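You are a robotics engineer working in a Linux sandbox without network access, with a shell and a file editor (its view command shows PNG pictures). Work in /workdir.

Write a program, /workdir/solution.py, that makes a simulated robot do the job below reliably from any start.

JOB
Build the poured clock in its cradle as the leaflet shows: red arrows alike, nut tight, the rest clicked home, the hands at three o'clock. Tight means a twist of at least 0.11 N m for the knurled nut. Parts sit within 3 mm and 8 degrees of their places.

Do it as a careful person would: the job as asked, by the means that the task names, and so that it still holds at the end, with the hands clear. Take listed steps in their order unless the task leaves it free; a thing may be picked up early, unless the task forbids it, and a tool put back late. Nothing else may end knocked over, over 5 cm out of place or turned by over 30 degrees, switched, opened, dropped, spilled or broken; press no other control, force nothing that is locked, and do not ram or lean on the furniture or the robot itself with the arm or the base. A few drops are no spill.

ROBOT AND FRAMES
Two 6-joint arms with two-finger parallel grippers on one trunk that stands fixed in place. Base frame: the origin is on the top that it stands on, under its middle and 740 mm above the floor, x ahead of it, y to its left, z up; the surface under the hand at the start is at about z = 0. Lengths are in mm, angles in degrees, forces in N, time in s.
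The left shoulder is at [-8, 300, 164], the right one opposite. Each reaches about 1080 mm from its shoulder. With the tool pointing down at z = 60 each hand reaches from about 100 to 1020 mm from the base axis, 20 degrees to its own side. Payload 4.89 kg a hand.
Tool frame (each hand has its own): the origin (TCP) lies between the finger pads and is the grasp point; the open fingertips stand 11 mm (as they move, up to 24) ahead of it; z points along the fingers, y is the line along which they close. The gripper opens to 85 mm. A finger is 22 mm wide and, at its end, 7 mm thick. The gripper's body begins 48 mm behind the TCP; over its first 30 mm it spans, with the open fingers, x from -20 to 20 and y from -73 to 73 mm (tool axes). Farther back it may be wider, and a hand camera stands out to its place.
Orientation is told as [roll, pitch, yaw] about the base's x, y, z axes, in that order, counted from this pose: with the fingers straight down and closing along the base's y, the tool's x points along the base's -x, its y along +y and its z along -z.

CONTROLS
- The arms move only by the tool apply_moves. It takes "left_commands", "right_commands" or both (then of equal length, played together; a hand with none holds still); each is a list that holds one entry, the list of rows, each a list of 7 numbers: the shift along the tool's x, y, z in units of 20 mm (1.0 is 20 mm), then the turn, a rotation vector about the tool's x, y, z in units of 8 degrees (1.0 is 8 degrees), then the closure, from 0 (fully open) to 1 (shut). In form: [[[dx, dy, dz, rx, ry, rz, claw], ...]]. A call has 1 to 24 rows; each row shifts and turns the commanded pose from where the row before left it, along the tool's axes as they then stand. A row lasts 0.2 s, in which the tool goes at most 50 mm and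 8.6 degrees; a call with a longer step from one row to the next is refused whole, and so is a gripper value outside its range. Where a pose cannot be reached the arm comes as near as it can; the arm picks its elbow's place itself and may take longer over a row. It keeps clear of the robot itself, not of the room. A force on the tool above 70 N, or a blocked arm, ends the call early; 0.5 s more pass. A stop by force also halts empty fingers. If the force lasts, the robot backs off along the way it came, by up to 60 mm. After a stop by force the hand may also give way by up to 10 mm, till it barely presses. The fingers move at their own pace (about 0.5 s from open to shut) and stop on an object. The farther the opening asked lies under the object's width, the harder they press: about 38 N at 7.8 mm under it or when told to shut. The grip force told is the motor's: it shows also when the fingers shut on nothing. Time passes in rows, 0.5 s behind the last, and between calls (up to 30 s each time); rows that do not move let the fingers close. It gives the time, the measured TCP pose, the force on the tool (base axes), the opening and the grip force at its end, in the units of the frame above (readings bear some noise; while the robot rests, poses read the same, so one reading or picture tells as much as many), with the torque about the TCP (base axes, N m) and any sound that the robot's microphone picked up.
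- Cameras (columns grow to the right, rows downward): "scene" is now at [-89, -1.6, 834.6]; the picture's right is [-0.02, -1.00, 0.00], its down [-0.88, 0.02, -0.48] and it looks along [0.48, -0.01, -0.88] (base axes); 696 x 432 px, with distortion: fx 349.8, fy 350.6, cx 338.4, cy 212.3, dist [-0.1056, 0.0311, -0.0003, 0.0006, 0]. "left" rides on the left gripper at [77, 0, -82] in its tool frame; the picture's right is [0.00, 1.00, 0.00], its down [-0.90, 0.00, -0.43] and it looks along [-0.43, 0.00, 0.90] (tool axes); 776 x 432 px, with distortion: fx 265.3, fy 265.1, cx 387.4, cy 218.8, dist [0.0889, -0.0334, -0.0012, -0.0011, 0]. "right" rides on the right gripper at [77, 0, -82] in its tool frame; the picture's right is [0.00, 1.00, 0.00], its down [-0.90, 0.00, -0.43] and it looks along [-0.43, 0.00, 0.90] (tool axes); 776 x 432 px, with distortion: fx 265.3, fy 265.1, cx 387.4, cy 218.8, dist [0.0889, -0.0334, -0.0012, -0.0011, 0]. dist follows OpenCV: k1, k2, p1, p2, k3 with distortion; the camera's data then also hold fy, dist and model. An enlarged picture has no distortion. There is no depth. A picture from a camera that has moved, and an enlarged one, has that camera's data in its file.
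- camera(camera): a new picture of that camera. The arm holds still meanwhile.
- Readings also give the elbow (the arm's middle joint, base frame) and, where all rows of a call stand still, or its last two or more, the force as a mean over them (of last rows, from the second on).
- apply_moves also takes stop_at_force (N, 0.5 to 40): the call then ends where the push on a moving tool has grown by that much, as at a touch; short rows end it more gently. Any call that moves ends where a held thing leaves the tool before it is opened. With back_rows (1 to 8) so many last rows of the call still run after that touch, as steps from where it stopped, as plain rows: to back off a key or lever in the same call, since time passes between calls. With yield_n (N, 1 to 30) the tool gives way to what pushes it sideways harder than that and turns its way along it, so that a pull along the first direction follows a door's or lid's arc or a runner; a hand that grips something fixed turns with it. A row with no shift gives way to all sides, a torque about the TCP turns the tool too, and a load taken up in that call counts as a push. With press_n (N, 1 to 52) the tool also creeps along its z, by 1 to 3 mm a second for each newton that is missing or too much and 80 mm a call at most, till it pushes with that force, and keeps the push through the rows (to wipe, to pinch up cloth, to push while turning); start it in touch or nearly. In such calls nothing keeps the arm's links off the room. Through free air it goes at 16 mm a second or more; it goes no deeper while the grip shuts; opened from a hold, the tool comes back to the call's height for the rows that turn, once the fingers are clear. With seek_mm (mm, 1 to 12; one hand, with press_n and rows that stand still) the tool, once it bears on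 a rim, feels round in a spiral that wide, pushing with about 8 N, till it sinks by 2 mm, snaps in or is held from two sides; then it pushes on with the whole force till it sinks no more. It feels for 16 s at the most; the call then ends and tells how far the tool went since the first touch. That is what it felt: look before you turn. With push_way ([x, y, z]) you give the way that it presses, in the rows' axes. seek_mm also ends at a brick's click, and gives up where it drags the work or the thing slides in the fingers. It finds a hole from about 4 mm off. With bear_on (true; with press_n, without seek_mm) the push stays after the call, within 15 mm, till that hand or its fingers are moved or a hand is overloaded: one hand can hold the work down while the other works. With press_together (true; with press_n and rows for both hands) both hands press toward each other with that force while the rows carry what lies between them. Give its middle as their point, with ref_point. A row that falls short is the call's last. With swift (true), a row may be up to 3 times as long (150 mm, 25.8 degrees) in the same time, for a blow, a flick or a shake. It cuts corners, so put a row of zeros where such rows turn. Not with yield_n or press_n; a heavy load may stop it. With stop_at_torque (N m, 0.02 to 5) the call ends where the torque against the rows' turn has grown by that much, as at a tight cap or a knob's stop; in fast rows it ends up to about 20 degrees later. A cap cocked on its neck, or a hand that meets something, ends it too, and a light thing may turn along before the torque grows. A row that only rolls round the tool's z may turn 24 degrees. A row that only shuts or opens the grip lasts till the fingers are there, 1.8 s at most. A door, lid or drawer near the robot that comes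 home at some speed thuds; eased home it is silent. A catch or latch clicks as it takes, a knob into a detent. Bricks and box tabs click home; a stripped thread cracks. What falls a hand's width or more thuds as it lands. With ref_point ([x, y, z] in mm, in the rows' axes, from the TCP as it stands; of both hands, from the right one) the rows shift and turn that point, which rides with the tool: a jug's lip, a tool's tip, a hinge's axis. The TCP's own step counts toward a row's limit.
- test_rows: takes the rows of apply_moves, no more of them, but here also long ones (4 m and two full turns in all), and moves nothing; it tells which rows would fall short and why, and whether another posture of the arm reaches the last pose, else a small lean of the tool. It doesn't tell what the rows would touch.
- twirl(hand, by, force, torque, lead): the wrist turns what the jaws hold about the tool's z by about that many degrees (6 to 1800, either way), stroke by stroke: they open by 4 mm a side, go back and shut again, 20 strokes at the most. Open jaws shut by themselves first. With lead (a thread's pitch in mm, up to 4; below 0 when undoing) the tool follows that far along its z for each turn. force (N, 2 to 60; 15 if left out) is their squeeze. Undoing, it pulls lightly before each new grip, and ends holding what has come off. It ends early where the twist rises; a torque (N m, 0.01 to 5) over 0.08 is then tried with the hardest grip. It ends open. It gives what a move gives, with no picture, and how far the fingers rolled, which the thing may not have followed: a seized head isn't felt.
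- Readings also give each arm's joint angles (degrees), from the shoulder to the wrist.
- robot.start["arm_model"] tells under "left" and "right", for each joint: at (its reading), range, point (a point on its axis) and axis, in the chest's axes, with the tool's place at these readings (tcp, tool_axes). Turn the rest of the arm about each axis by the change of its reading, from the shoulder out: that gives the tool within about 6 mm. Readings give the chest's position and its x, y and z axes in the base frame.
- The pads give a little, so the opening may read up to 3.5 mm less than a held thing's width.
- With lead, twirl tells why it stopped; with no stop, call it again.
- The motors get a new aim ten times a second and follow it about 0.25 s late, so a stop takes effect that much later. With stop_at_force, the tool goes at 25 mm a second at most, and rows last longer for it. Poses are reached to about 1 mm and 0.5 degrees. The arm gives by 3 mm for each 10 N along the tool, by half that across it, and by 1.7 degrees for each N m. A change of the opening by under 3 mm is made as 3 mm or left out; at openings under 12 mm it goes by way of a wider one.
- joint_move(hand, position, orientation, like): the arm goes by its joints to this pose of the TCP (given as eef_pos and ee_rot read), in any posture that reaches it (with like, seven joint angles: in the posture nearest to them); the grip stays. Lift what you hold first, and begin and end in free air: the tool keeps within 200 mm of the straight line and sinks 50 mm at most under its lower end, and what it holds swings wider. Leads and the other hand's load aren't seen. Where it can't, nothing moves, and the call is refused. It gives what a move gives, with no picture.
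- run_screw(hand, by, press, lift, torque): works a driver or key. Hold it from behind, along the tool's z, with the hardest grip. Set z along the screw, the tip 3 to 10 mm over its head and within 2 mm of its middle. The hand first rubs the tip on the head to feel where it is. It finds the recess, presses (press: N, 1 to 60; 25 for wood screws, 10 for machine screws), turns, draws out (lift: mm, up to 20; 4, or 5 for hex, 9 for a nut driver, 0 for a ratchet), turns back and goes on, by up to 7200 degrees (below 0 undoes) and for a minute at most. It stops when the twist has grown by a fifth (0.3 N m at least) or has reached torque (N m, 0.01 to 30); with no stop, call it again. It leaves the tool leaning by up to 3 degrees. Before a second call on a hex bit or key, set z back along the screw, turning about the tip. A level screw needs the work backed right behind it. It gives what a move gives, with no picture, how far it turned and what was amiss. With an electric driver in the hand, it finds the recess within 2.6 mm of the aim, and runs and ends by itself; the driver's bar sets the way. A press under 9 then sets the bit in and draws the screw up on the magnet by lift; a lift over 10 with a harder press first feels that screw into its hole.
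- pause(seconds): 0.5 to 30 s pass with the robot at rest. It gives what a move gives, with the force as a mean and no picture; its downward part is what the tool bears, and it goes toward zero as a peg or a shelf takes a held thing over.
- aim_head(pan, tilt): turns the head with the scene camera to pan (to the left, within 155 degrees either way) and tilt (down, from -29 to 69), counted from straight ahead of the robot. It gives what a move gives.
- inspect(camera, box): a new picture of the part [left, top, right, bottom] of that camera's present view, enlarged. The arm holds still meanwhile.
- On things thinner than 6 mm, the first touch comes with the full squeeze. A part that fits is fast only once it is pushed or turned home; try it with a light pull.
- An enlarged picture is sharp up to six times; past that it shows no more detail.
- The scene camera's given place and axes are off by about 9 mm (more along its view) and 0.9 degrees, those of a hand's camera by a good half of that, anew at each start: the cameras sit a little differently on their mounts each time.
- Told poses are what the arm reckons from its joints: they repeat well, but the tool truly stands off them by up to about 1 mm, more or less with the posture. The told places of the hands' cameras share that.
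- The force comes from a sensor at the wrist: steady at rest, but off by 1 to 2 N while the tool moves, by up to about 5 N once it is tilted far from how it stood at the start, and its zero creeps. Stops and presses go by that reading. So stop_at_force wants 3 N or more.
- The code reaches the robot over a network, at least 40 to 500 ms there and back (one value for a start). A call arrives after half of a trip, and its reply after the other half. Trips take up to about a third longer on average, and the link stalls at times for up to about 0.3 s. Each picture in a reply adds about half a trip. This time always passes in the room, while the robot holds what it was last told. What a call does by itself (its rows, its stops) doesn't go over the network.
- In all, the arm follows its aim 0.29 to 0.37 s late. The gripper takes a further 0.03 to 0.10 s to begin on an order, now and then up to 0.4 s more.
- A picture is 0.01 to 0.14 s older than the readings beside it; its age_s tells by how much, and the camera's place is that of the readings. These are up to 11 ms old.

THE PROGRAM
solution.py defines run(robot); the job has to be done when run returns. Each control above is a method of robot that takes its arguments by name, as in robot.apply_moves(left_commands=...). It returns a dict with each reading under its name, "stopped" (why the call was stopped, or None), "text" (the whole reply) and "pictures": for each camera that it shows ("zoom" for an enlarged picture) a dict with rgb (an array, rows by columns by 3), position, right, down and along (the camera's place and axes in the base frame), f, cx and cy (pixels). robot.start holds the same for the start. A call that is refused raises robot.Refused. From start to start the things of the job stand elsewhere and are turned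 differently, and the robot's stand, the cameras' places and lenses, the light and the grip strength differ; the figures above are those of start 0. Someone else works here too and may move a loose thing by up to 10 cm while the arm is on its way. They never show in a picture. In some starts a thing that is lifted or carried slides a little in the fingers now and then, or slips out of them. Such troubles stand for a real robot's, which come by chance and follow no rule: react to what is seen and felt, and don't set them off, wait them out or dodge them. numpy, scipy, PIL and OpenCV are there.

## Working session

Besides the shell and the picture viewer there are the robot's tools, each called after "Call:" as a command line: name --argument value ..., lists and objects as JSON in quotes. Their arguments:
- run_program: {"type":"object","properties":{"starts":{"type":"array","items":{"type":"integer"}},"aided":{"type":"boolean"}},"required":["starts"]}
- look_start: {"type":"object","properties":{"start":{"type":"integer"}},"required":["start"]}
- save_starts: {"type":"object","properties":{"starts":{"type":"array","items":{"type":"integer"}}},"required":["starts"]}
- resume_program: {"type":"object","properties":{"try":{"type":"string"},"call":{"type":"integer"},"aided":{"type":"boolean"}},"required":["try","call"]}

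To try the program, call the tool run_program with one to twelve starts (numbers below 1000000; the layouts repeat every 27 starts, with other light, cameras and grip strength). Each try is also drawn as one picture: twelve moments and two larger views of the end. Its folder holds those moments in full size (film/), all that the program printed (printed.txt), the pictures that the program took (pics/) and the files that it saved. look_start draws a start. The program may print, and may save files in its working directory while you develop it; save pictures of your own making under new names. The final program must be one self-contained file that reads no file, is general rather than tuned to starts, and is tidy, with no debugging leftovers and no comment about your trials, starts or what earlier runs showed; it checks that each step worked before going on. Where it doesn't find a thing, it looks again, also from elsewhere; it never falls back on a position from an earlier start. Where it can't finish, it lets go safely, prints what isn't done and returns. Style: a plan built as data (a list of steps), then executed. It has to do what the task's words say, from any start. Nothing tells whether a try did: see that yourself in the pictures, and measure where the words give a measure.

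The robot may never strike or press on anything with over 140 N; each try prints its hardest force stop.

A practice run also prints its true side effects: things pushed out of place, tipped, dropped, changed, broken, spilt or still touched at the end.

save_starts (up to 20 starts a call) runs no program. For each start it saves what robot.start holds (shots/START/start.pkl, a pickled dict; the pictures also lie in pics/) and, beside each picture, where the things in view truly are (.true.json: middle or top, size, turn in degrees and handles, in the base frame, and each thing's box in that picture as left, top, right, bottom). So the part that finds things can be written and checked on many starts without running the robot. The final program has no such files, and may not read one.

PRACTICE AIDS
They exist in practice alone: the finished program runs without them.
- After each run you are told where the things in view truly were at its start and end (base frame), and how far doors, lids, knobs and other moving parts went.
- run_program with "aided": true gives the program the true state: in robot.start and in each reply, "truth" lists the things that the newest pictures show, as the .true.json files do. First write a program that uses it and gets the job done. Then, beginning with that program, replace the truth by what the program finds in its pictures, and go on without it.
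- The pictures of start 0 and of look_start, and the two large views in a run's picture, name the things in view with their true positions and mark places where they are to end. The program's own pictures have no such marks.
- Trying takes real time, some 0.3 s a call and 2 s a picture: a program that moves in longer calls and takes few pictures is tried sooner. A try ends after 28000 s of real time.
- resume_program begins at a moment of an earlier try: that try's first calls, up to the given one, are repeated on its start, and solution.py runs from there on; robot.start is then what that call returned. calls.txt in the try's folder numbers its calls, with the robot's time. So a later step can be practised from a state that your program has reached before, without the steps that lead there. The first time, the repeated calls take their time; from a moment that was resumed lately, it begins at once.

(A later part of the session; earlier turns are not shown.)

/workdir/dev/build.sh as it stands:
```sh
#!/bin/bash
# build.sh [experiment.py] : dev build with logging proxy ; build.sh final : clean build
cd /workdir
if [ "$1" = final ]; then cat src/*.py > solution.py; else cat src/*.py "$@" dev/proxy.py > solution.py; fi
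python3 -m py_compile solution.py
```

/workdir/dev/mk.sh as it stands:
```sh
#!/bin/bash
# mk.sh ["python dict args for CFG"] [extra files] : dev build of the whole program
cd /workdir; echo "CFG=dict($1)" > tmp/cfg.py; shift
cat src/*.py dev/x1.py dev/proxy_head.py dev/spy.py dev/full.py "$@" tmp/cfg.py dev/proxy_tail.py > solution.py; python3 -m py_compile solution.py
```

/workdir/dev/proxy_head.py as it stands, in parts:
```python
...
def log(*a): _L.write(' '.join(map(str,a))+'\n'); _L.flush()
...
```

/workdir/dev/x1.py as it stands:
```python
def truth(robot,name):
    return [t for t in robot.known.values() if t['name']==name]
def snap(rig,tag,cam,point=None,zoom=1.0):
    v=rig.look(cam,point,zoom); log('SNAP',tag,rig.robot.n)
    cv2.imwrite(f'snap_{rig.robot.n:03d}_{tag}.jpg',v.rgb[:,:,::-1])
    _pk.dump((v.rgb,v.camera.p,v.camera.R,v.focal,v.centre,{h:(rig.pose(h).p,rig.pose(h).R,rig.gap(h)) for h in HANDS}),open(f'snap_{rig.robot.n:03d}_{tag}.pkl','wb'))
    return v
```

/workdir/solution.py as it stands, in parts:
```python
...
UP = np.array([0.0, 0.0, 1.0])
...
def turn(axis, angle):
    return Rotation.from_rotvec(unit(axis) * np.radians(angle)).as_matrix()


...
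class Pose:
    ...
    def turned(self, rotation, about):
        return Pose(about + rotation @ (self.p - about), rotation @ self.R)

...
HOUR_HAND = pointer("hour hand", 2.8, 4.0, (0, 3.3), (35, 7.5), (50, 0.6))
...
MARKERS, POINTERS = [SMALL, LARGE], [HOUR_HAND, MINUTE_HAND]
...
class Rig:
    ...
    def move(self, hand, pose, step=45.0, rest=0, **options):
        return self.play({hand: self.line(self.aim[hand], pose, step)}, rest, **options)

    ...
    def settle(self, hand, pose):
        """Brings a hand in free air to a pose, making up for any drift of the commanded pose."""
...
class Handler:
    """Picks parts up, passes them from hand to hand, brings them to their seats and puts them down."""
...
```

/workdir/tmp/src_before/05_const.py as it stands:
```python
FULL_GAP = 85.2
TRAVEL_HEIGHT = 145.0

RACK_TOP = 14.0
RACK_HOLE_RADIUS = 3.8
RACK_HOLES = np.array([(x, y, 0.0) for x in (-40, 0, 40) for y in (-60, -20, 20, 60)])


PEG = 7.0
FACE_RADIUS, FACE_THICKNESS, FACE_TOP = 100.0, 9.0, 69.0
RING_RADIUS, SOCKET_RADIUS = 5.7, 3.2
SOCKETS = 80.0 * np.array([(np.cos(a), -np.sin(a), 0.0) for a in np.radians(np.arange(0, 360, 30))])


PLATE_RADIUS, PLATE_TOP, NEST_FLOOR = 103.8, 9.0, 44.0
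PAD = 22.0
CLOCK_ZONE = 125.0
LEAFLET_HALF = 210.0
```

```bash
cd /workdir && cat src/55_handle.py src/40_rig.py
```

```text
# ---------------------------------------------------------------- handling the small parts

@dataclass
class Seats:
    """The poses in which a part may be at home; it starts down lead above one and counts as in from loose above it."""

    kind: Kind
    poses: list
    lead: float
    loose: float

    @classmethod
    def round(cls, kind, points, lead, loose):
        return cls(kind, [flat_pose(point, yaw) for point in points for yaw in range(0, 360, 30)], lead, loose)


class Handler:
    """Picks parts up, passes them from hand to hand, brings them to their seats and puts them down."""

    def __init__(self, rig, scout):
        self.rig, self.scout, self.room = rig, scout, scout.room
        self.planner = Planner(rig, scout.room)
        self.loads = {}
        self.worked_at = []
        self.entered = None

    def fetch(self, seats):
        """Gets a part into a hand in a grip in which it can go to one of its seats; tells which hand."""
        kind = seats.kind
        for _ in range(8):
            awkward = []
            for thing in self.scout.each(lambda thing: thing.kind is kind):
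                if hand := self.take_for(thing, seats):
                    return hand
                awkward.append(thing)
            if not any(self.work_free(thing) for thing in sorted(awkward, key=self.efforts)):
                self.planner.failed.clear()
            self.scout.search(kind)
        raise Trouble(f"found no {kind.name} that can be picked up")

    def take_for(self, thing, seats):
        """Takes a standing part as it stands, and a lying marker by its peg for the other hand to take its head."""
        kind, planner = thing.kind, self.planner

        def gets_home(hand, grip):
            return next(planner.placings(hand, grip, seats.poses, seats.lead), None) is not None

        def as_it_stands(hand, grip):
            off_axis = grip.slant > 4 or abs(grip.held.p[0]) > 0.6
            blade_hidden = kind in POINTERS and grip.held.R[0, 0] < 0
            return None if kind is NUT and off_axis or not gets_home(hand, grip) else 0.06 * grip.slant + 3 * blade_hidden

        def to_pass_on(hand, grip):
            return 0.5 * (grip.held.p[0] < 0) if hand in givers else None

        if thing.tilt < (20 if kind in POINTERS else 50):
            return self.take(thing, planner.picks(thing, [BODY[kind]], PITCHES, drawback=as_it_stands))
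        if kind not in MARKERS or abs(thing.tilt - 90) > 12:
            return None
        givers = [hand for hand in HANDS if gets_home(OTHER[hand], head_grip(kind))]
        giver = self.take(thing, planner.picks(thing, [BY_THE_PEG], [0], drawback=to_pass_on))
        return giver and self.hand_over(giver)

    def take(self, thing, picks):
        """Makes the first of some grips that the robot has a way to; tells with which hand, or None."""
        for hand, grip in islice(picks, 0 if self.planner.eludes(thing) else 20):
            self.rig.park(OTHER[hand])
            if path := self.rig.route(hand, grip.near, [grip.pose.shifted(-5 * UP), grip.away]):
                self.rig.set_gap(hand, grip.gap)
                self.rig.follow(hand, path, rest=2)
                self.confirm(hand, thing, grip.near)
                self.grasp(hand, thing, grip)
                return hand
        return None

    def confirm(self, hand, thing, pose):
        """Makes sure from a hand's pose just short of a part that the part has stayed where it was."""
        self.rig.settle(hand, pose)
        if not self.scout.still_there(hand, thing):
            again = self.scout.examine(thing)
            if not again or again.kind is not thing.kind or norm(again.pose.p - thing.pose.p) > 2:
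                raise Trouble(f"the {thing.kind.name} is no longer where it was")
            self.rig.park(OTHER[hand])
            self.rig.travel(hand, pose)

    def grasp(self, hand, thing, grip):
        """Goes down round a part and takes it; for a flat washer, till the fingertips touch what it lies on."""
        rig, deeper = self.rig, 2.0 * (thing.kind is WASHER and thing.tilt < 12)
        if rig.touch(hand, grip.pose.shifted(-deeper * UP), step=5) > deeper + 1.5 or not self.shut_on(hand, grip):
            self.planner.failed.append(grip.pose)
            if rig.gap(hand) < EMPTY_GAP:
                self.scout.nothing_at.append(thing.middle)
            rig.grip(hand, grip.gap)
            rig.move(hand, grip.near, step=10)
            raise Trouble(f"the fingers did not get hold of the {thing.kind.name}")
        off = rig.pose(hand).to_local(grip.pose.p) * (thing.kind is not NUT, 0, 1)
        self.room.forget(thing)
        self.loads[hand] = thing.kind, replace(grip, held=grip.held.shifted(off))
        self.planner.failed.append(grip.pose)
        rig.move(hand, grip.away, step=8)
        self.check_load(hand)
        self.planner.failed.pop()

    def shut_on(self, hand, grip):
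        """Shuts the fingers; on a washer only halfway at first, lest they ride up on it. Tells whether they hold the part."""
        rig = self.rig
        if grip.hold.width == WASHER.width:
            before = rig.force(hand)
            rig.grip(hand, grip.hold.width - 4)
            if rig.state[hand + "_finger_force"] < 8 or norm(rig.force(hand) - before) > 20:
                return False
        return self.fits(rig.grip(hand, 0), grip)

    @staticmethod
    def fits(gap, grip):
        """Whether the fingers stand as far apart as a grip should leave them."""
        return max(grip.hold.width - (3.6 if grip.hold.closing is None else 7.5), EMPTY_GAP) < gap < grip.hold.width + 2

    def check_load(self, hand):
        kind, grip = self.loads[hand]
        if not self.fits(self.rig.gap(hand), grip):
            raise Lost(f"the {kind.name} is no longer in the fingers")

    def carry(self, hand, path):
        """Follows a path with a part; slowly by the face's rim, under which a falling part would else be thrown."""
        rig, poses = self.rig, []
        for start, end in zip([rig.aim[hand], *path], path):
            by_the_rim = -20 < apart((start.p + end.p) / 2, self.room.face.p) - FACE_RADIUS < 75
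            poses += rig.line(start, end, 14) if by_the_rim and apart(start.p, end.p) > 14 else [end]
        rig.follow(hand, poses, rest=2)
        self.check_load(hand)

    def hand_over(self, giver):
        """Holds a marker out by its peg, head slanting up, for the other hand to take; tells that hand."""
        rig, taker = self.rig, OTHER[giver]
        kind, giving = self.loads[giver]
        taking, obstacles = head_grip(kind), self.room.obstacles()
        for offer, take in islice(self.planner.meetings(giver, giving, taking), 10):
            axis = -take.R[:, 2]
            ready = take.shifted(35 * axis)
            low_ways = (rig.route(giver, offer, height=height, solids=obstacles) for height in (60, 110))
            if path := next(filter(None, low_ways), None) or rig.route(giver, offer):
                self.carry(giver, path)
                if path := rig.route(taker, ready, [take]):
                    break
        else:
            raise Trouble("the hands have no place to meet")
        rig.set_gap(taker, taking.gap)
        rig.follow(taker, path, rest=2)
        rig.settle(giver, offer)
        rig.settle(taker, ready)
        self.check_load(giver)
        if rig.touch(taker, take, step=5) > 1.5 or not self.shut_on(taker, taking):
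            rig.grip(taker, taking.gap)
            rig.move(taker, ready.shifted(30 * axis), step=15)
            raise Trouble(f"the {taker} hand did not get hold of the marker's head")
        self.loads = {taker: (kind, taking)}
        rig.grip(giver, 16)
        rig.move(giver, offer.shifted(-50 * offer.R[:, 2] - 8 * axis), step=20)
        self.check_load(taker)
        return taker

    def bring_over(self, hand, seats):
        """Brings the held part over a seat as the camera shows them both; tells the seat and the tool's height in it."""
        rig, (kind, grip) = self.rig, self.loads[hand]
        rig.park(OTHER[hand])
        for home, down in islice(self.planner.placings(hand, grip, seats.poses, seats.lead), 12):
            if path := rig.route(hand, grip.tool_for(home.shifted((seats.lead + 25) * UP)), [down]):
                break
        else:
            raise Trouble(f"the {hand} hand has no way to the {kind.name}'s seat")
        self.carry(hand, path)
        if kind in MARKERS:
            home = Pose(self.scout.find_socket(hand, home.p), home.R)
        over = home.shifted(seats.lead * UP)
        rig.move(hand, grip.tool_for(over), step=10, rest=2)
        rig.settle(hand, grip.tool_for(over))
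        if kind in POINTERS and abs(askew := self.scout.find_blade(hand, kind, over) or 0) > 2:
            rig.settle(hand, grip.tool_for(flat_pose(over.p, over.yaw - askew)))
        self.check_load(hand)
        return home, down.p[2]

    def insert(self, hand, seats):
        """Lowers the held part into a seat, feeling for the hole where it meets a rim, and notes which seat."""
        rig = self.rig
        self.entered, height = self.bring_over(hand, seats)
        rig.clicked, axes = False, rig.aim[hand].R
        for seeks in range(4):
            rig.touch(hand, Pose(at_height(rig.aim[hand].p, height - 2), axes))
            self.check_load(hand)
            if rig.clicked or rig.pose(hand).p[2] - height < seats.loose + 0.5 * seeks:
                return
            if seeks < 3:
                rig.press(hand, 9, rows=4, seek_mm=4)
        rig.withdraw(hand, (seats.lead + 10) * UP)
        self.check_load(hand)
        self.entered = None
        raise Trouble(f"the {seats.kind.name} does not go into its seat")

    def let_go(self, hand, shift=35 * UP):
        _, grip = self.loads.pop(hand)
        self.rig.grip(hand, grip.gap)
        self.rig.withdraw(hand, shift)

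    def set_aside(self, thing):
        """Moves a part to an open place on the table; tells whether it could be picked up at all."""
        def bias(axes):
            return awkwardness(thing.kind, thing.pose.R[:, 2] @ axes).min()

        def drawback(hand, grip):
            return settings(thing.kind, grip)[0][0] - bias(grip.pose.R)

        hand = self.take(thing, self.planner.picks(thing, any_holds(thing), STEEP_PITCHES, bias, drawback))
        if hand:
            self.put_down(hand)
        return bool(hand)

    def put_down(self, hand):
        rig, (kind, grip) = self.rig, self.loads[hand]
        rig.park(OTHER[hand])
        for pose in islice(self.planner.rests(hand, kind, grip), 20):
            if path := rig.route(hand, pose.shifted(25 * UP), [pose]):
                self.carry(hand, path)
                rig.touch(hand, pose.shifted(-1.5 * UP), step=5)
                rig.move(hand, rig.aim[hand].shifted(0.5 * UP))
                now = rig.pose(hand)
                self.room.add(Thing(kind, Pose(now.to_base(grip.held.p), now.R @ grip.held.R)))
                return self.let_go(hand, -45 * now.R[:, 2])
        raise Trouble(f"there is no place to put the {kind.name} down")

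    def nudge(self, thing):
        """Pushes a part some way towards the open with shut fingertips; tells whether there was a way to."""
        rig = self.rig
        for hand, start, shift in islice(self.planner.pushes(thing), 12):
            over, way = start.backed(45), unit(shift)
            rig.park(OTHER[hand])
            if path := rig.route(hand, over, [start, start.shifted(shift)]):
                rig.set_gap(hand, 0)
                rig.follow(hand, path, rest=2)
                rig.settle(hand, over)
                if rig.touch(hand, start, step=5) < 2:
                    short = rig.touch(hand, start.shifted(shift), force=8, step=2.5)
                    rig.move(hand, rig.aim[hand].shifted(-3 * way))
                    self.room.forget(thing)
                    self.room.add(Thing(thing.kind, thing.pose.shifted(shift - min(short + 4, norm(shift)) * way)))
                rig.withdraw(hand, over.p - start.p)
                self.planner.failed.clear()
                self.planner.pushed_from.append(start)
                return True
        return False

    def clear_round(self, thing):
        """Moves aside a part that lies close to another; tells whether there was one to move."""
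        def in_the_way(other):
            return other.kind is not STRANGER and 8 < norm(other.middle - thing.middle) < other.kind.reach + 45

        return any(self.set_aside(other) for other in self.scout.each(in_the_way))

    def work_free(self, thing):
        """Gets a part into the open, or else what is in its way; tells whether anything could be done."""
        remedies = [self.nudge, self.clear_round][::-1 if self.efforts(thing) else 1]
        self.worked_at.append(thing.middle)
        return any(remedy(thing) for remedy in (self.set_aside, *remedies))

    def efforts(self, thing):
        """How often it has been tried to get a part away from where it lies."""
        return sum(norm(point - thing.middle) < 12 for point in self.worked_at)

    def empty_hands(self):
        """Puts down whatever a hand still holds, but lets go on the spot at a seat; notes where a part was lost."""
        rig = self.rig
        for hand, (kind, grip) in list(self.loads.items()):
            try:
                if self.entered or rig.gap(hand) < EMPTY_GAP:
                    raise Lost(f"the {kind.name} is gone")
                self.loads[hand] = kind, replace(grip, hold=replace(grip.hold, width=rig.gap(hand)))
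                self.put_down(hand)
            except Trouble as trouble:
                if not isinstance(trouble, Lost):
                    rig.touch(hand, Pose(at_height(rig.aim[hand].p, 20), rig.aim[hand].R))
                self.scout.leads.append(rig.pose(hand).p)
                self.loads.pop(hand, None)
                rig.grip(hand, grip.gap)
                rig.withdraw(hand, 35 * UP)


# ---------------------------------------------------------------- moving and looking

class Rig:
    """The robot's controls in terms of base-frame poses."""

    def __init__(self, robot):
        self.robot = robot
        self.state = dict(robot.start)
        chest = Pose(np.array(self.state["chest position"]), np.array(self.state["chest axes"]).T)
        self.arms = {h: Arm(self.state["arm_model"][h], chest) for h in HANDS}
        self.aim = {h: self.pose(h) for h in HANDS}
        self.claw = {h: 1 - min(self.gap(h), FULL_GAP) / FULL_GAP for h in HANDS}
        self.lens = {name: View.of(picture) for name, picture in self.state["pictures"].items()}
        self.mount = {h: Pose(self.pose(h).to_local(self.lens[h].camera.p), self.pose(h).R.T @ self.lens[h].camera.R)
                      for h in HANDS}
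        self.lay_by = {h: [Pose(at_height(arm.base + 440 * heading(SIDE[h] * angle), min(330 + 3 * angle, 550)), tool_down(0))
                           for angle in range(25, 116, 5)] for h, arm in self.arms.items()}
        self.tall = []
        self.clicked = False
        self.correction = {name: Pose(np.zeros(3), np.eye(3)) for name in self.lens}

    def parked(self, hand):
        """Whether an arm is at the end of its lay-by: swung outwards, where it leaves the table to the other."""
        return norm(self.aim[hand].p - self.lay_by[hand][-1].p) < 20

    def pose(self, hand):
        angles = Rotation.from_euler("xyz", self.state[hand + "_ee_rot"], degrees=True)
        return Pose(np.array(self.state[hand + "_eef_pos"], float), angles.as_matrix() @ tool_down(0))

    def gap(self, hand):
        return self.state[hand + "_finger_gap"]

    def force(self, hand):
        return np.array(self.state.get(hand + "_mean force", self.state[hand + "_force"]), float)

    def call(self, control, **arguments):
        reply = getattr(self.robot, control)(**arguments)
        if "time_s" in reply:
            self.state = reply
        self.clicked |= bool(re.search("snap|click", str(reply.get("heard"))))
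        return reply

    def row(self, hand, start, end):
        shift, spin = start.to_local(end.p) / 20, turn_between(start.R, end.R) / 8
        return [float(x) for x in (*shift, *spin, self.claw[hand])]

    def play(self, paths, rest=0, **options):
        """Runs one row to each pose of the paths; tells why it ended early, or None."""
        count = max(len(path) for path in paths.values()) + rest
        paths = {h: [self.aim[h]] + path + [(path or [self.aim[h]])[-1]] * (count - len(path)) for h, path in paths.items()}
        for first in range(0, count, 24):
            last = min(first + 24, count)
            rows = {h + "_commands": [[self.row(h, *path[i:i + 2]) for i in range(first, last)]]
                    for h, path in paths.items()}
            stopped = self.call("apply_moves", **rows, **options)["stopped"]
            row = re.search(r"row (\d+).*on the row's line", stopped or "")
            for hand, path in paths.items():
                now, self.aim[hand] = self.pose(hand), path[last]
                if row:
                    self.aim[hand] = nearest_on(path[first:first + int(row[1]) + 1], now)
                elif stopped or "press_n" in options:
                    self.aim[hand] = now
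                elif norm(now.p - path[last].p) > 16 or norm(turn_between(now.R, path[last].R)) > 5:
                    self.aim[hand], stopped = now, "fell short"
            if "left the tool" in (stopped or ""):
                raise Lost("a part slipped out of the fingers")
            if stopped:
                return stopped
        return None

    @staticmethod
    def line(start, end, step=45.0, spin=8.0):
        change = turn_between(start.R, end.R)
        count = int(max(1, np.ceil(norm(end.p - start.p) / step), np.ceil(norm(change) / spin)))
        return [between(start, end, t) for t in np.arange(1, count + 1) / count]

    def move(self, hand, pose, step=45.0, rest=0, **options):
        return self.play({hand: self.line(self.aim[hand], pose, step)}, rest, **options)

    def move_both(self, goals, step, rest=0, **options):
        """Takes both hands in step along straight lines."""
        shares = np.linspace(0, 1, max(len(self.line(self.aim[h], goals[h], step)) for h in HANDS) + 1)[1:]
        return self.play({h: [between(self.aim[h], goals[h], share) for share in shares] for h in HANDS}, rest, **options)

    def settle(self, hand, pose):
        """Brings a hand in free air to a pose, making up for any drift of the commanded pose."""
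        for _ in range(2):
            now = self.pose(hand)
            if norm(now.p - pose.p) < 0.8 and norm(turn_between(now.R, pose.R)) < 0.45:
                return
            if norm(self.aim[hand].p - pose.p) < 0.01 and norm(turn_between(self.aim[hand].R, pose.R)) < 0.01:
                self.aim[hand] = between(self.aim[hand], now, 0.75)
            self.move(hand, pose, rest=2)

    def touch(self, hand, pose, force=4.0, step=3.0):
        """Goes gently to a pose or until something is in the way; tells how far short of it the hand is."""
        self.move(hand, pose, step, stop_at_force=force)
        if norm(self.pose(hand).p - self.aim[hand].p) > 2:
            self.aim[hand] = self.pose(hand)
        return norm(self.aim[hand].p - pose.p)

    def press(self, hand, force, rows=8, **options):
        """Pushes straight down with a force."""
        down = [float(x) for x in -self.aim[hand].R[2]]
        return self.play({hand: [self.aim[hand]] * rows}, press_n=force, push_way=down, **options)

    def withdraw(self, hand, shift):
        """Moves off whatever the hand bears on, and learns where the commanded pose has got to."""
        self.move(hand, self.aim[hand].shifted(shift), step=20, rest=2)
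        self.aim[hand] = self.pose(hand)

    def reaches(self, hand, pose, solids):
        """Whether an arm can take a pose with its links clear of the other, parked arm and of some solids."""
        arm, other = self.arms[hand], OTHER[hand]
        if not arm.can_take(pose):
            return False
        points, radii = arm.balls(pose)
        outer = arm.links[:, 0] > 2
        whole = np.r_[points, pose.to_base(hand_outline())], np.r_[radii, np.zeros(len(hand_outline()))]
        return ((clearance(solids, points[outer]) - radii[outer]).min() > 12
                and gap_between(*whole, *self.arms[other].balls(self.lay_by[other][-1])) > 58)

    @staticmethod
    def keeps_off(path, solids, margin):
        """Whether a hand stays so far from some solids along a path, or about as far as it is at the path's ends."""
        points = [pose.to_base(hand_skin(40, 12)) for pose in path]
        gaps = [solid.distance(points).min(1) for solid in solids]
        return all(gap.min() > min(margin, gap[0] - 1, gap[-1] - 1) for gap in gaps)

    def can_follow(self, paths):
        """Whether the joints allow the paths, and the robot stays clear of itself."""
        rows = {}
        for hand, path in paths.items():
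            arm, path = self.arms[hand], [self.aim[hand]] + path
            angles = [arm.solve(pose) for pose in path]
            if any(q is None for q in angles) or np.abs(np.diff(angles, axis=0)).max() > 45:
                return False
            if min(arm.room(pose) for pose in path[1:]) < min(1.5, arm.room(path[0])):
                return False
            path = [path[i] for i in np.unique(np.linspace(0, len(path) - 1, 25).round().astype(int))]
            rows[hand + "_commands"] = [[self.row(hand, a, b) for a, b in zip(path, path[1:])]]
        try:
            return "short" not in self.call("test_rows", **rows)["text"]
        except self.robot.Refused:
            return False

    def route(self, hand, goal, then=(), height=TRAVEL_HEIGHT, solids=()):
        """A path to a pose from which those in then can follow; over everything on the table, or lower and clear of solids."""
        way_out = self.lay_by[hand][::-1] if self.parked(hand) else []
        start = [self.aim[hand], *way_out][-1]
        (lean0, yaw0), (lean1, yaw1) = lean_and_yaw(start.R), lean_and_yaw(goal.R)
        if apart(start.p, goal.p) < 12 and norm(turn_between(start.R, goal.R)) < 12:
            height = 0.0
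        height += 2.5 * max(norm(lean0) - 45, norm(lean1) - 45, 0)
        first, last = (at_height(p, max(p[2], height)) for p in (start.p, goal.p))
        onward = [p for a, b in zip([goal, *then], then) for p in self.line(a, b)]
        middle = (first + last) / 2
        detours = [middle, vec(330, middle[1], middle[2]), vec(280, SIDE[hand] * 130, middle[2] + 40),
                   vec(380, middle[1] * 0.6, middle[2] + 90)]
        for via, swing in product(detours, sorted(wrap(yaw1 - yaw0) + vec(-360, 0, 360), key=abs)[:2]):
            length = norm(via - first) + norm(last - via)
            count = int(np.ceil(max(length / 42, (abs(swing) + norm(lean1 - lean0)) / 8, 1)))
            knot = norm(via - first) / max(length, 1e-6)
            path = way_out + (self.line(start, Pose(first, start.R)) if norm(first - start.p) > 1 else [])
            for t in np.arange(1, count + 1) / count:
                p = [np.interp(t, [0, knot, 1], column) for column in np.array([first, via, last]).T]
                lean = Rotation.from_rotvec(lean0 + (lean1 - lean0) * t, degrees=True).as_matrix()
                path.append(Pose(np.array(p), lean @ tool_down(yaw0 + swing * t)))
            path += self.line(path[-1], goal) if norm(last - goal.p) > 1 else []
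            whole = [self.aim[hand], *path]
            if self.keeps_off(whole, self.tall, 4) and self.keeps_off(whole, solids, 12) and self.can_follow({hand: path + onward}):
                return path
        return None

    def travel(self, hand, goal):
        path = self.route(hand, goal)
        if path is None:
            raise Trouble(f"the {hand} hand has no way to {goal.p.round()}")
        self.follow(hand, path, rest=2)
        self.settle(hand, goal)

    def follow(self, hand, path, rest=0):
        stopped = self.play({hand: path}, rest)
        if stopped:
            raise Trouble(f"the {hand} hand was held up: {stopped}")

    def park(self, hand):
        if self.parked(hand):
            return
        gate, *onward = self.lay_by[hand]
        if not (path := self.route(hand, gate, onward)):
            self.move(hand, Pose(at_height(self.aim[hand].p, gate.p[2]), self.aim[hand].R))
            self.call("joint_move", hand=hand, position=list(map(float, gate.p)), orientation=[0, 0, 0],
                      like=list(map(float, np.insert(self.arms[hand].solve(gate), 2, 0))))
            self.aim[hand], path = self.pose(hand), [gate]
        self.follow(hand, path + onward)

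    def by_nearness(self, point):
        """The hands, the one that suits a point best first."""
        return sorted(HANDS, key=lambda hand: apart(point, self.arms[hand].base) + 70 * self.parked(hand))

    def twirl(self, hand, angle, torque, lead):
        """Turns what is between the jaws stroke by stroke; tells whether it got as tight as asked."""
        reply = self.call("twirl", hand=hand, by=angle, force=15, torque=torque, lead=lead)
        self.aim[hand] = self.pose(hand)
        self.set_gap(hand, self.gap(hand))
        return "rose to the torque" in (reply["stopped"] or "")

    def set_gap(self, hand, gap):
        self.claw[hand] = float(np.clip(1 - gap / FULL_GAP, 0, 1))

    def grip(self, hand, gap):
        self.set_gap(hand, gap)
        self.play({hand: [self.aim[hand]]})
        return self.gap(hand)

    def camera_at(self, hand, pose):
        mount = self.mount[hand]
        return replace(self.lens[hand], camera=Pose(pose.to_base(mount.p), pose.R @ mount.R))

    def look(self, camera, point=None, zoom=1.0):
        """A picture of that camera, enlarged round a point."""
        lens = self.lens[camera]
        if camera in HANDS:
            lens = self.camera_at(camera, self.pose(camera)).mounted(self.correction[camera])
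        size = vec(*lens.rgb.shape[1::-1])
        half = size / zoom / 2
        middle = size / 2 if point is None else np.clip(lens.project(point), half, size - half)
        reply = self.call("inspect", camera=camera, box=[float(x) for x in (*(middle - half), *(middle + half))])
        return View.of(reply["pictures"]["zoom"]).mounted(self.correction[camera])
```

```bash
cd /workdir && cat src/00_head.py src/05_const.py dev/drop.py dev/full.py; dev/build.sh final && echo ok; python3 -m pyflakes solution.py 2>&1 | head
```

```text
"""Builds the poured clock in its cradle with two arms and their hand cameras.

Lengths are in mm, angles in degrees, forces in N; positions are in the base frame unless told otherwise.
"""
import heapq
import re
from contextlib import suppress
from copy import copy
from dataclasses import dataclass, replace
from functools import lru_cache
from itertools import count as counter, islice, product

import cv2
import numpy as np
from scipy.optimize import least_squares
from scipy.spatial.distance import cdist
from scipy.spatial.transform import Rotation

HANDS = ("left", "right")
OTHER = {"left": "right", "right": "left"}
SIDE = {"left": 1.0, "right": -1.0}
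UP = np.array([0.0, 0.0, 1.0])


class Trouble(Exception):
    """Something did not work; the step may be tried again."""


class Lost(Trouble):
    """A part has left the fingers."""


FULL_GAP, EMPTY_GAP = 85.2, 0.7
TRAVEL_HEIGHT = 145.0

RACK_TOP = 14.0
RACK_HOLE_RADIUS = 3.8
RACK_HOLES = np.array([(x, y, 0.0) for x in (-40, 0, 40) for y in (-60, -20, 20, 60)])


PEG = 7.0
FACE_RADIUS, FACE_THICKNESS, FACE_TOP = 100.0, 9.0, 69.0
RING_RADIUS, SOCKET_RADIUS = 5.7, 3.2
SOCKETS = 80.0 * np.array([(np.cos(a), -np.sin(a), 0.0) for a in np.radians(np.arange(0, 360, 30))])


PLATE_RADIUS, PLATE_TOP, NEST_FLOOR, NEST_TOP = 103.8, 9.0, 44.0, 50.0
PAD = 22.0
CLOCK_ZONE = 125.0
LEAFLET_HALF = 210.0
# ---- dev: lets go of some kinds in mid-air to practise the recovery
_carry=Handler.carry; _DROPPED={}; _RNG=[]
def _drop_carry(self,hand,path):
    rig=self.rig; kind,grip=self.loads[hand]
    if not _RNG: _RNG.append(np.random.default_rng(int(abs(sum(rig.robot.start['right_eef_pos']))*10)+CFG.get('seed',0)))
    if _DROPPED.get(kind.name,0)>=CFG['drops'].get(kind.name,0): return _carry(self,hand,path)
    _DROPPED[kind.name]=_DROPPED.get(kind.name,0)+1
    def follow(h,poses,rest=0):
        k=int(_RNG[0].integers(1,len(poses)))
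        if k>18: rig.play({h:poses[:k-6]}); poses=poses[k-6:]; k=6
        ps=[rig.aim[h]]+(poses+[poses[-1]]*4)[:k+4]; rows=[]
        for i in range(len(ps)-1):
            if i==k: rig.set_gap(h,grip.hold.width+5)
            rows.append(rig.row(h,ps[i],ps[i+1]))
        log('!! DROP:',kind.name,_r(ps[k].p))
        rig.call('apply_moves',**{h+'_commands':[rows]}); rig.aim[h]=rig.pose(h); rig.grip(h,0)
        raise Lost('let go of '+kind.name)
    rig.follow=follow
    try: _carry(self,hand,path)
    finally: del rig.follow
Handler.carry=_drop_carry
def short_plan(b):
    PLAN[:]=PLAN[:7]+PLAN[21:]
def after_drop(b):
    """resume a step's checkpoint in a later state of the room"""
    if not CFG.get('full'): short_plan(b)
    rig=b.rig; rig.state=dict(rig.robot.start); rig.aim={h:rig.pose(h) for h in HANDS}
    for h in HANDS: rig.set_gap(h,rig.gap(h))
    b.room.things=[t for t in b.room.things if t.kind.name!=CFG['lost']]; b.scout.leads.append(vec(*CFG['lead'],150))
# ---- dev wrapper: checkpoints before each step, resuming, notes in the log
import sys as _sys, types as _types, io as _io
_mod=_types.ModuleType('sol'); _sys.modules['sol']=_mod
for _n,_c in list(globals().items()):
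    if isinstance(_c,type) and _c.__module__==Pose.__module__ or isinstance(_c,type) and _c.__module__=='sol': _c.__module__='sol'; setattr(_mod,_n,_c)
    elif isinstance(_c,type) and _n in ('Arm Kind Solid Thing Room View Plan Patch Blob Sweep Rig Scout Hold Grip Planner Seats Handler Builder').split(): _c.__module__='sol'; setattr(_mod,_n,_c)
def _ids(): return {k.name:k for k in SMALL_KINDS+[HOUR_HAND,MINUTE_HAND,MOVEMENT]}
def save_state(b,i):
    r=b.rig.robot
    class P(_pk.Pickler):
        def persistent_id(s,o): return 'robot' if o is r else o.name if isinstance(o,Kind) else None
    with open(f'cp_{r.n}.pkl','wb') as f: P(f).dump((b,i,r.n))
def load_state(robot,path):
    class U(_pk.Unpickler):
        def persistent_load(s,k): return robot if k=='robot' else _ids()[k]
    b,i,robot.n=U(open(path,'rb')).load(); return b,i
def _wrap(cls,name,show=lambda *a,**k:'',out=None):
    f=getattr(cls,name)
    def g(self,*a,**k):
        t0=_time.time(); log('>>',name,show(*a,**k)); r=f(self,*a,**k)
        if out: log('<<',name,out(r),f'{_time.time()-t0:.0f}s')
        return r
    setattr(cls,name,g)
def _t(t,*a,**k): return t and f'{t.kind.name} {_r(t.middle)} t{t.tilt:.0f} b{bearing(t.pose.R[:,2]) if t.tilt>9 else t.pose.yaw:.0f} fit{t.fit:.2f}'
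_wrap(Scout,'examine',_t,_t); _wrap(Scout,'search',lambda k:k.name); _wrap(Scout,'still_there',out=str); _wrap(Scout,'find_face',out=lambda f:f'{_r(f.p)} {f.yaw:.1f}')
_wrap(Handler,'grasp',lambda h,t,g:f'{h} {_t(t)} w{g.hold.width:.1f} gap{g.gap:.0f} skew{g.hold.cost:.1f} lean{lean_of(-g.pose.R[:,2]):.0f} held{_r(g.held.p)} at{_r(g.pose.p)}')
for _n in ('set_aside','work_free','nudge'): _wrap(Handler,_n,_t,str)
for _n in ('hand_over','put_down'): _wrap(Handler,_n,str)
_wrap(Handler,'bring_over',out=lambda p:_r(p[0].p)); _wrap(Scout,'find_blade',out=str); _wrap(Scout,'find_face_by_markers',out=lambda f:f'{_r(f.p)} {f.yaw:.1f}'); _wrap(Scout,'find_leaflet',out=str); _wrap(Builder,'feel_top',out=lambda r:f'{r[1]:.1f}')
_wrap(Scout,'find_socket',lambda h,p:_r(p),_r)
_print=print
def print(*a):
    log('!!',*a); _SAID.append(' '.join(map(str,a))); e=_sys.exc_info()[1]
    if e and not isinstance(e,Trouble): log(_tb.format_exc()); _SAID.append('EXC')
_SAID=[]
def run(robot):
    global print
    cfg=dict(resume=None,stop=99,patch=None); cfg.update(globals().get('CFG',{}))
    b,i=load_state(robot,cfg['resume']) if cfg['resume'] else (Builder(robot),0)
    if cfg['patch']: cfg['patch'](b)
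    try:
        for i in range(i,min(len(PLAN),cfg['stop'])):
            robot.cap=_time.time()+cfg.get('cap',900); save_state(b,i); log('STEP',i,robot.n,PLAN[i].words,f'real{_time.time()-robot.t0:.0f} cpu{_time.process_time():.0f}')
            if not carry_out(b,PLAN[i]): _SAID.append(f'GAVE UP at {i}'); break
        else: save_state(b,i+1); _SAID.append('DONE')
        robot.cap=1e18
        if b.room and i>3:
            c=at_height(b.room.cradle.p,75); h,_=b.scout.stand_over(c,[vec(45,0,150)]); snap(b.rig,'end',h,c,1.4); b.stand_back()
    except _Cap:
        save_state(b,i); raise
    finally:
        print=_print; print(len(_SAID),'EXC'*('EXC' in _SAID),' | '.join(s.split(': ')[-1][:45] for s in _SAID[-1:]))
ok
python3.13: No module named pyflakes
```

```bash
cd /workdir && cat > dev/twist.py <<'EOF'
# ---- dev: sets the pointers on askew to practise turning them
_bring=Handler.bring_over
def _twisted(self,hand,seats):
    home,h=_bring(self,hand,seats)
    if seats.kind in POINTERS:
        rig=self.rig; a=18 if seats.kind is HOUR_HAND else -14
        goal=rig.aim[hand].turned(turn(UP,a),home.p)
        log('!! TWIST',a); rig.move(hand,goal,rest=2); rig.settle(hand,goal)
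    return home,h
Handler.bring_over=_twisted
EOF
dev/mk.sh "cap=1200,patch=short_plan,drops={}" dev/drop.py dev/twist.py && tail -c 600 solution.py
```

```text
,hand,seats):
    home,h=_bring(self,hand,seats)
    if seats.kind in POINTERS:
        rig=self.rig; a=18 if seats.kind is HOUR_HAND else -14
        goal=rig.aim[hand].turned(turn(UP,a),home.p)
        log('!! TWIST',a); rig.move(hand,goal,rest=2); rig.settle(hand,goal)
    return home,h
Handler.bring_over=_twisted
CFG=dict(cap=1200,patch=short_plan,drops={})
_run=run
def run(robot):
    p=Proxy(robot)
    try: _run(p)
    except (Exception,_Cap): log(_tb.format_exc()); print('CAP' if 'step cap' in _tb.format_exc() else _tb.format_exc()[-500:])
    print('real',round(_time.time()-p.t0),'s')
```

Call:
run_program --starts '[123,110]'

```text
start 123: the program ran to its end; ended at 2017 s after 979 calls; force stops 0; side effects: none; picture: runs/046_start123/film.png
truly, at the start (base frame, mm): clock movement middle [99.0, 118.0, 28.0], turned 110.0 degrees; poured clock face middle [299.0, 334.0, 65.0], turned -66.0 degrees; dial washer middle [362.0, -215.0, 14.0], turned -94.0 degrees; knurled nut middle [211.0, -290.0, 8.0], turned 74.0 degrees; large hour marker middle [75.0, -220.0, 8.0], turned 77.0 degrees; large hour marker middle [355.0, 37.0, 17.0], turned 75.0 degrees; large hour marker middle [452.0, -23.0, 8.0], turned 117.0 degrees; large hour marker middle [173.0, 0.0, 8.0], turned 154.0 degrees; small hour marker middle [285.0, 119.0, 16.0], turned 101.0 degrees; small hour marker middle [381.0, -284.0, 7.0], turned 66.0 degrees; small hour marker middle [502.0, -224.0, 7.0], turned -24.0 degrees; small hour marker middle [91.0, -106.0, 7.0], turned 40.0 degrees; small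 hour marker middle [206.0, -43.0, 7.0], turned -177.0 degrees; small hour marker middle [169.0, -68.0, 7.0], turned -167.0 degrees; small hour marker middle [189.0, 121.0, 7.0], turned -150.0 degrees; short hour hand middle [364.0, -131.0, 15.0], turned -88.0 degrees
truly, at the end (base frame, mm): clock movement middle [310.0, 60.0, 72.0], turned -1.0 degrees; poured clock face middle [310.0, 60.0, 64.0], turned -91.0 degrees; dial washer middle [310.0, 60.0, 70.0], turned -98.0 degrees; knurled nut middle [310.0, 60.0, 76.0], turned 26.0 degrees; large hour marker middle [75.0, -220.0, 8.0], turned 77.0 degrees; large hour marker middle [209.0, 200.0, 8.0], turned 76.0 degrees; large hour marker middle [452.0, -23.0, 8.0], turned 117.0 degrees; large hour marker middle [173.0, 0.0, 8.0], turned 154.0 degrees; small hour marker middle [430.0, 183.0, 7.0], turned 91.0 degrees; small hour marker middle [381.0, -284.0, 7.0], turned 66.0 degrees; small hour marker middle [502.0, -224.0, 7.0], turned -24.0 degrees; small hour marker middle [91.0, -106.0, 7.0], turned 40.0 degrees; small hour marker middle [116.0, -295.0, 7.0], turned -70.0 degrees; small hour marker middle [206.0, -43.0, 7.0], turned -177.0 degrees; small hour marker middle [169.0, -68.0, 7.0], turned -167.0 degrees; small hour marker middle [189.0, 121.0, 7.0], turned -150.0 degrees
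9  GAVE UP at 7
real 1838 s

start 110: the program ran to its end; ended at 1938 s after 1013 calls; force stops 0; side effects: none; picture: runs/046_start110/film.png
truly, at the start (base frame, mm): clock movement middle [249.0, 197.0, 28.0], turned -91.0 degrees; poured clock face middle [316.0, 359.0, 65.0], turned -62.0 degrees; dial washer middle [408.0, -221.0, 13.0], turned -86.0 degrees; knurled nut middle [123.0, -130.0, 4.0], turned -92.0 degrees; large hour marker middle [483.0, -3.0, 8.0], turned 167.0 degrees; large hour marker middle [147.0, -193.0, 8.0], turned -165.0 degrees; large hour marker middle [90.0, -77.0, 8.0], turned 69.0 degrees; large hour marker middle [258.0, -370.0, 8.0], turned -163.0 degrees; small hour marker middle [408.0, 97.0, 16.0], turned -2.0 degrees; small hour marker middle [200.0, -5.0, 7.0], turned -78.0 degrees; small hour marker middle [161.0, 46.0, 7.0], turned 57.0 degrees; small hour marker middle [404.0, -29.0, 15.0], turned -161.0 degrees; small hour marker middle [302.0, 44.0, 16.0], turned 164.0 degrees; small hour marker middle [218.0, -317.0, 7.0], turned -113.0 degrees; small hour marker middle [155.0, -16.0, 7.0], turned 59.0 degrees; small hour marker middle [468.0, 178.0, 7.0], turned -157.0 degrees
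truly, at the end (base frame, mm): clock movement middle [360.0, 60.0, 72.0], turned -91.0 degrees; poured clock face middle [360.0, 60.0, 64.0], turned -93.0 degrees; dial washer middle [360.0, 60.0, 70.0], turned 177.0 degrees; knurled nut middle [360.0, 60.0, 76.0], turned -114.0 degrees; large hour marker middle [483.0, -3.0, 8.0], turned 167.0 degrees; large hour marker middle [147.0, -193.0, 8.0], turned -165.0 degrees; large hour marker middle [90.0, -77.0, 8.0], turned 69.0 degrees; large hour marker middle [258.0, -370.0, 8.0], turned -163.0 degrees; small hour marker middle [183.0, 122.0, 6.0], turned 89.0 degrees; small hour marker middle [200.0, -5.0, 7.0], turned -78.0 degrees; small hour marker middle [161.0, 46.0, 7.0], turned 57.0 degrees; small hour marker middle [199.0, -79.0, 6.0], turned -180.0 degrees; small hour marker middle [159.0, 179.0, 7.0], turned -89.0 degrees; small hour marker middle [218.0, -317.0, 7.0], turned -113.0 degrees; small hour marker middle [155.0, -16.0, 7.0], turned 59.0 degrees; small hour marker middle [468.0, 178.0, 7.0], turned -157.0 degrees
10  GAVE UP at 7
real 1813 s
```

```bash
cd /workdir; for s in 123 110; do echo == $s; grep -E "^.{0,30}(!!|STEP|<< find_blade)" runs/046_start$s/log.txt | cut -c1-140 | head -50; done; grep -n -i "leant\|lean" runs/046_start*/log.txt | grep -v grasp | head -5
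```

```text
== 123
STEP 0 0 find the cradle, the rack, the face and the loose parts real0 cpu1
STEP 1 150 move aside what the face would cover real306 cpu117
STEP 2 237 lay the movement in the nest real474 cpu166
STEP 3 265 lay the face on it, red arrows alike real519 cpu172
STEP 4 304 put the washer on the shaft real583 cpu175
STEP 5 335 screw the nut tight real647 cpu179
STEP 6 417 check that the face has kept its place real996 cpu206
STEP 7 420 click the hour hand on, pointing at three real999 cpu207
<< find_blade -1.25 1s
!! TWIST 18
<< find_blade 16.75 1s
<< find_blade 15.0 1s
<< find_blade 14.0 1s
<< find_blade 14.5 1s
<< find_blade 15.0 1s
<< find_blade 15.5 1s
!! click the hour hand on, pointing at three: the hour hand does not point at 3
<< find_blade 15.0 1s
<< find_blade 16.0 1s
<< find_blade 14.75 1s
<< find_blade 14.75 1s
<< find_blade 15.75 1s
<< find_blade 15.75 1s
!! click the hour hand on, pointing at three: the hour hand does not point at 3
<< find_blade 16.25 1s
<< find_blade 14.75 1s
<< find_blade 15.0 1s
<< find_blade 15.5 1s
<< find_blade 16.0 1s
<< find_blade 14.75 1s
!! click the hour hand on, pointing at three: the hour hand does not point at 3
<< find_blade 13.75 1s
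<< find_blade 13.5 1s
<< find_blade 13.5 1s
<< find_blade 14.5 1s
<< find_blade 13.25 1s
<< find_blade 13.75 1s
!! click the hour hand on, pointing at three: the hour hand does not point at 3
<< find_blade 14.75 1s
<< find_blade 14.75 1s
<< find_blade 14.5 1s
<< find_blade 15.75 1s
<< find_blade 14.75 1s
<< find_blade 15.0 1s
!! click the hour hand on, pointing at three: the hour hand does not point at 3
<< find_blade 14.5 1s
<< find_blade 14.5 1s
<< find_blade 15.0 1s
<< find_blade 14.5 1s
<< find_blade 15.0 1s
== 110
STEP 0 0 find the cradle, the rack, the face and the loose parts real0 cpu1
STEP 1 141 move aside what the face would cover real259 cpu95
STEP 2 255 lay the movement in the nest real449 cpu142
STEP 3 282 lay the face on it, red arrows alike real506 cpu148
STEP 4 323 put the washer on the shaft real571 cpu151
!! put the washer on the shaft: a part slipped out of the fingers
STEP 5 372 screw the nut tight real657 cpu161
STEP 6 428 check that the face has kept its place real960 cpu167
STEP 7 435 click the hour hand on, pointing at three real973 cpu168
<< find_blade 0.0 1s
!! TWIST 18
<< find_blade 20.5 1s
<< find_blade 17.75 1s
<< find_blade 18.5 1s
<< find_blade 18.5 1s
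<< find_blade 18.5 1s
<< find_blade 18.5 1s
!! click the hour hand on, pointing at three: the hour hand does not point at 3
<< find_blade 18.25 1s
<< find_blade 18.5 1s
<< find_blade 18.75 1s
<< find_blade 18.25 1s
<< find_blade 18.75 1s
<< find_blade 18.25 1s
!! click the hour hand on, pointing at three: the hour hand does not point at 3
<< find_blade 18.0 1s
<< find_blade 17.5 1s
<< find_blade 18.75 1s
<< find_blade 17.5 1s
<< find_blade 18.0 1s
<< find_blade 18.0 1s
!! click the hour hand on, pointing at three: the hour hand does not point at 3
<< find_blade 18.75 1s
<< find_blade 19.0 1s
<< find_blade 18.25 1s
<< find_blade 18.25 1s
<< find_blade 18.75 1s
<< find_blade 18.25 1s
!! click the hour hand on, pointing at three: the hour hand does not point at 3
<< find_blade 18.0 1s
<< find_blade 18.0 1s
<< find_blade 18.5 1s
<< find_blade 18.5 1s
<< find_blade 18.5 1s
<< find_blade 18.5 1s
!! click the hour hand on, pointing at three: the hour hand does not point at 3
<< find_blade 18.5 1s
<< find_blade 17.5 1s
<< find_blade 18.5 1s
<< find_blade 17.75 1s
```

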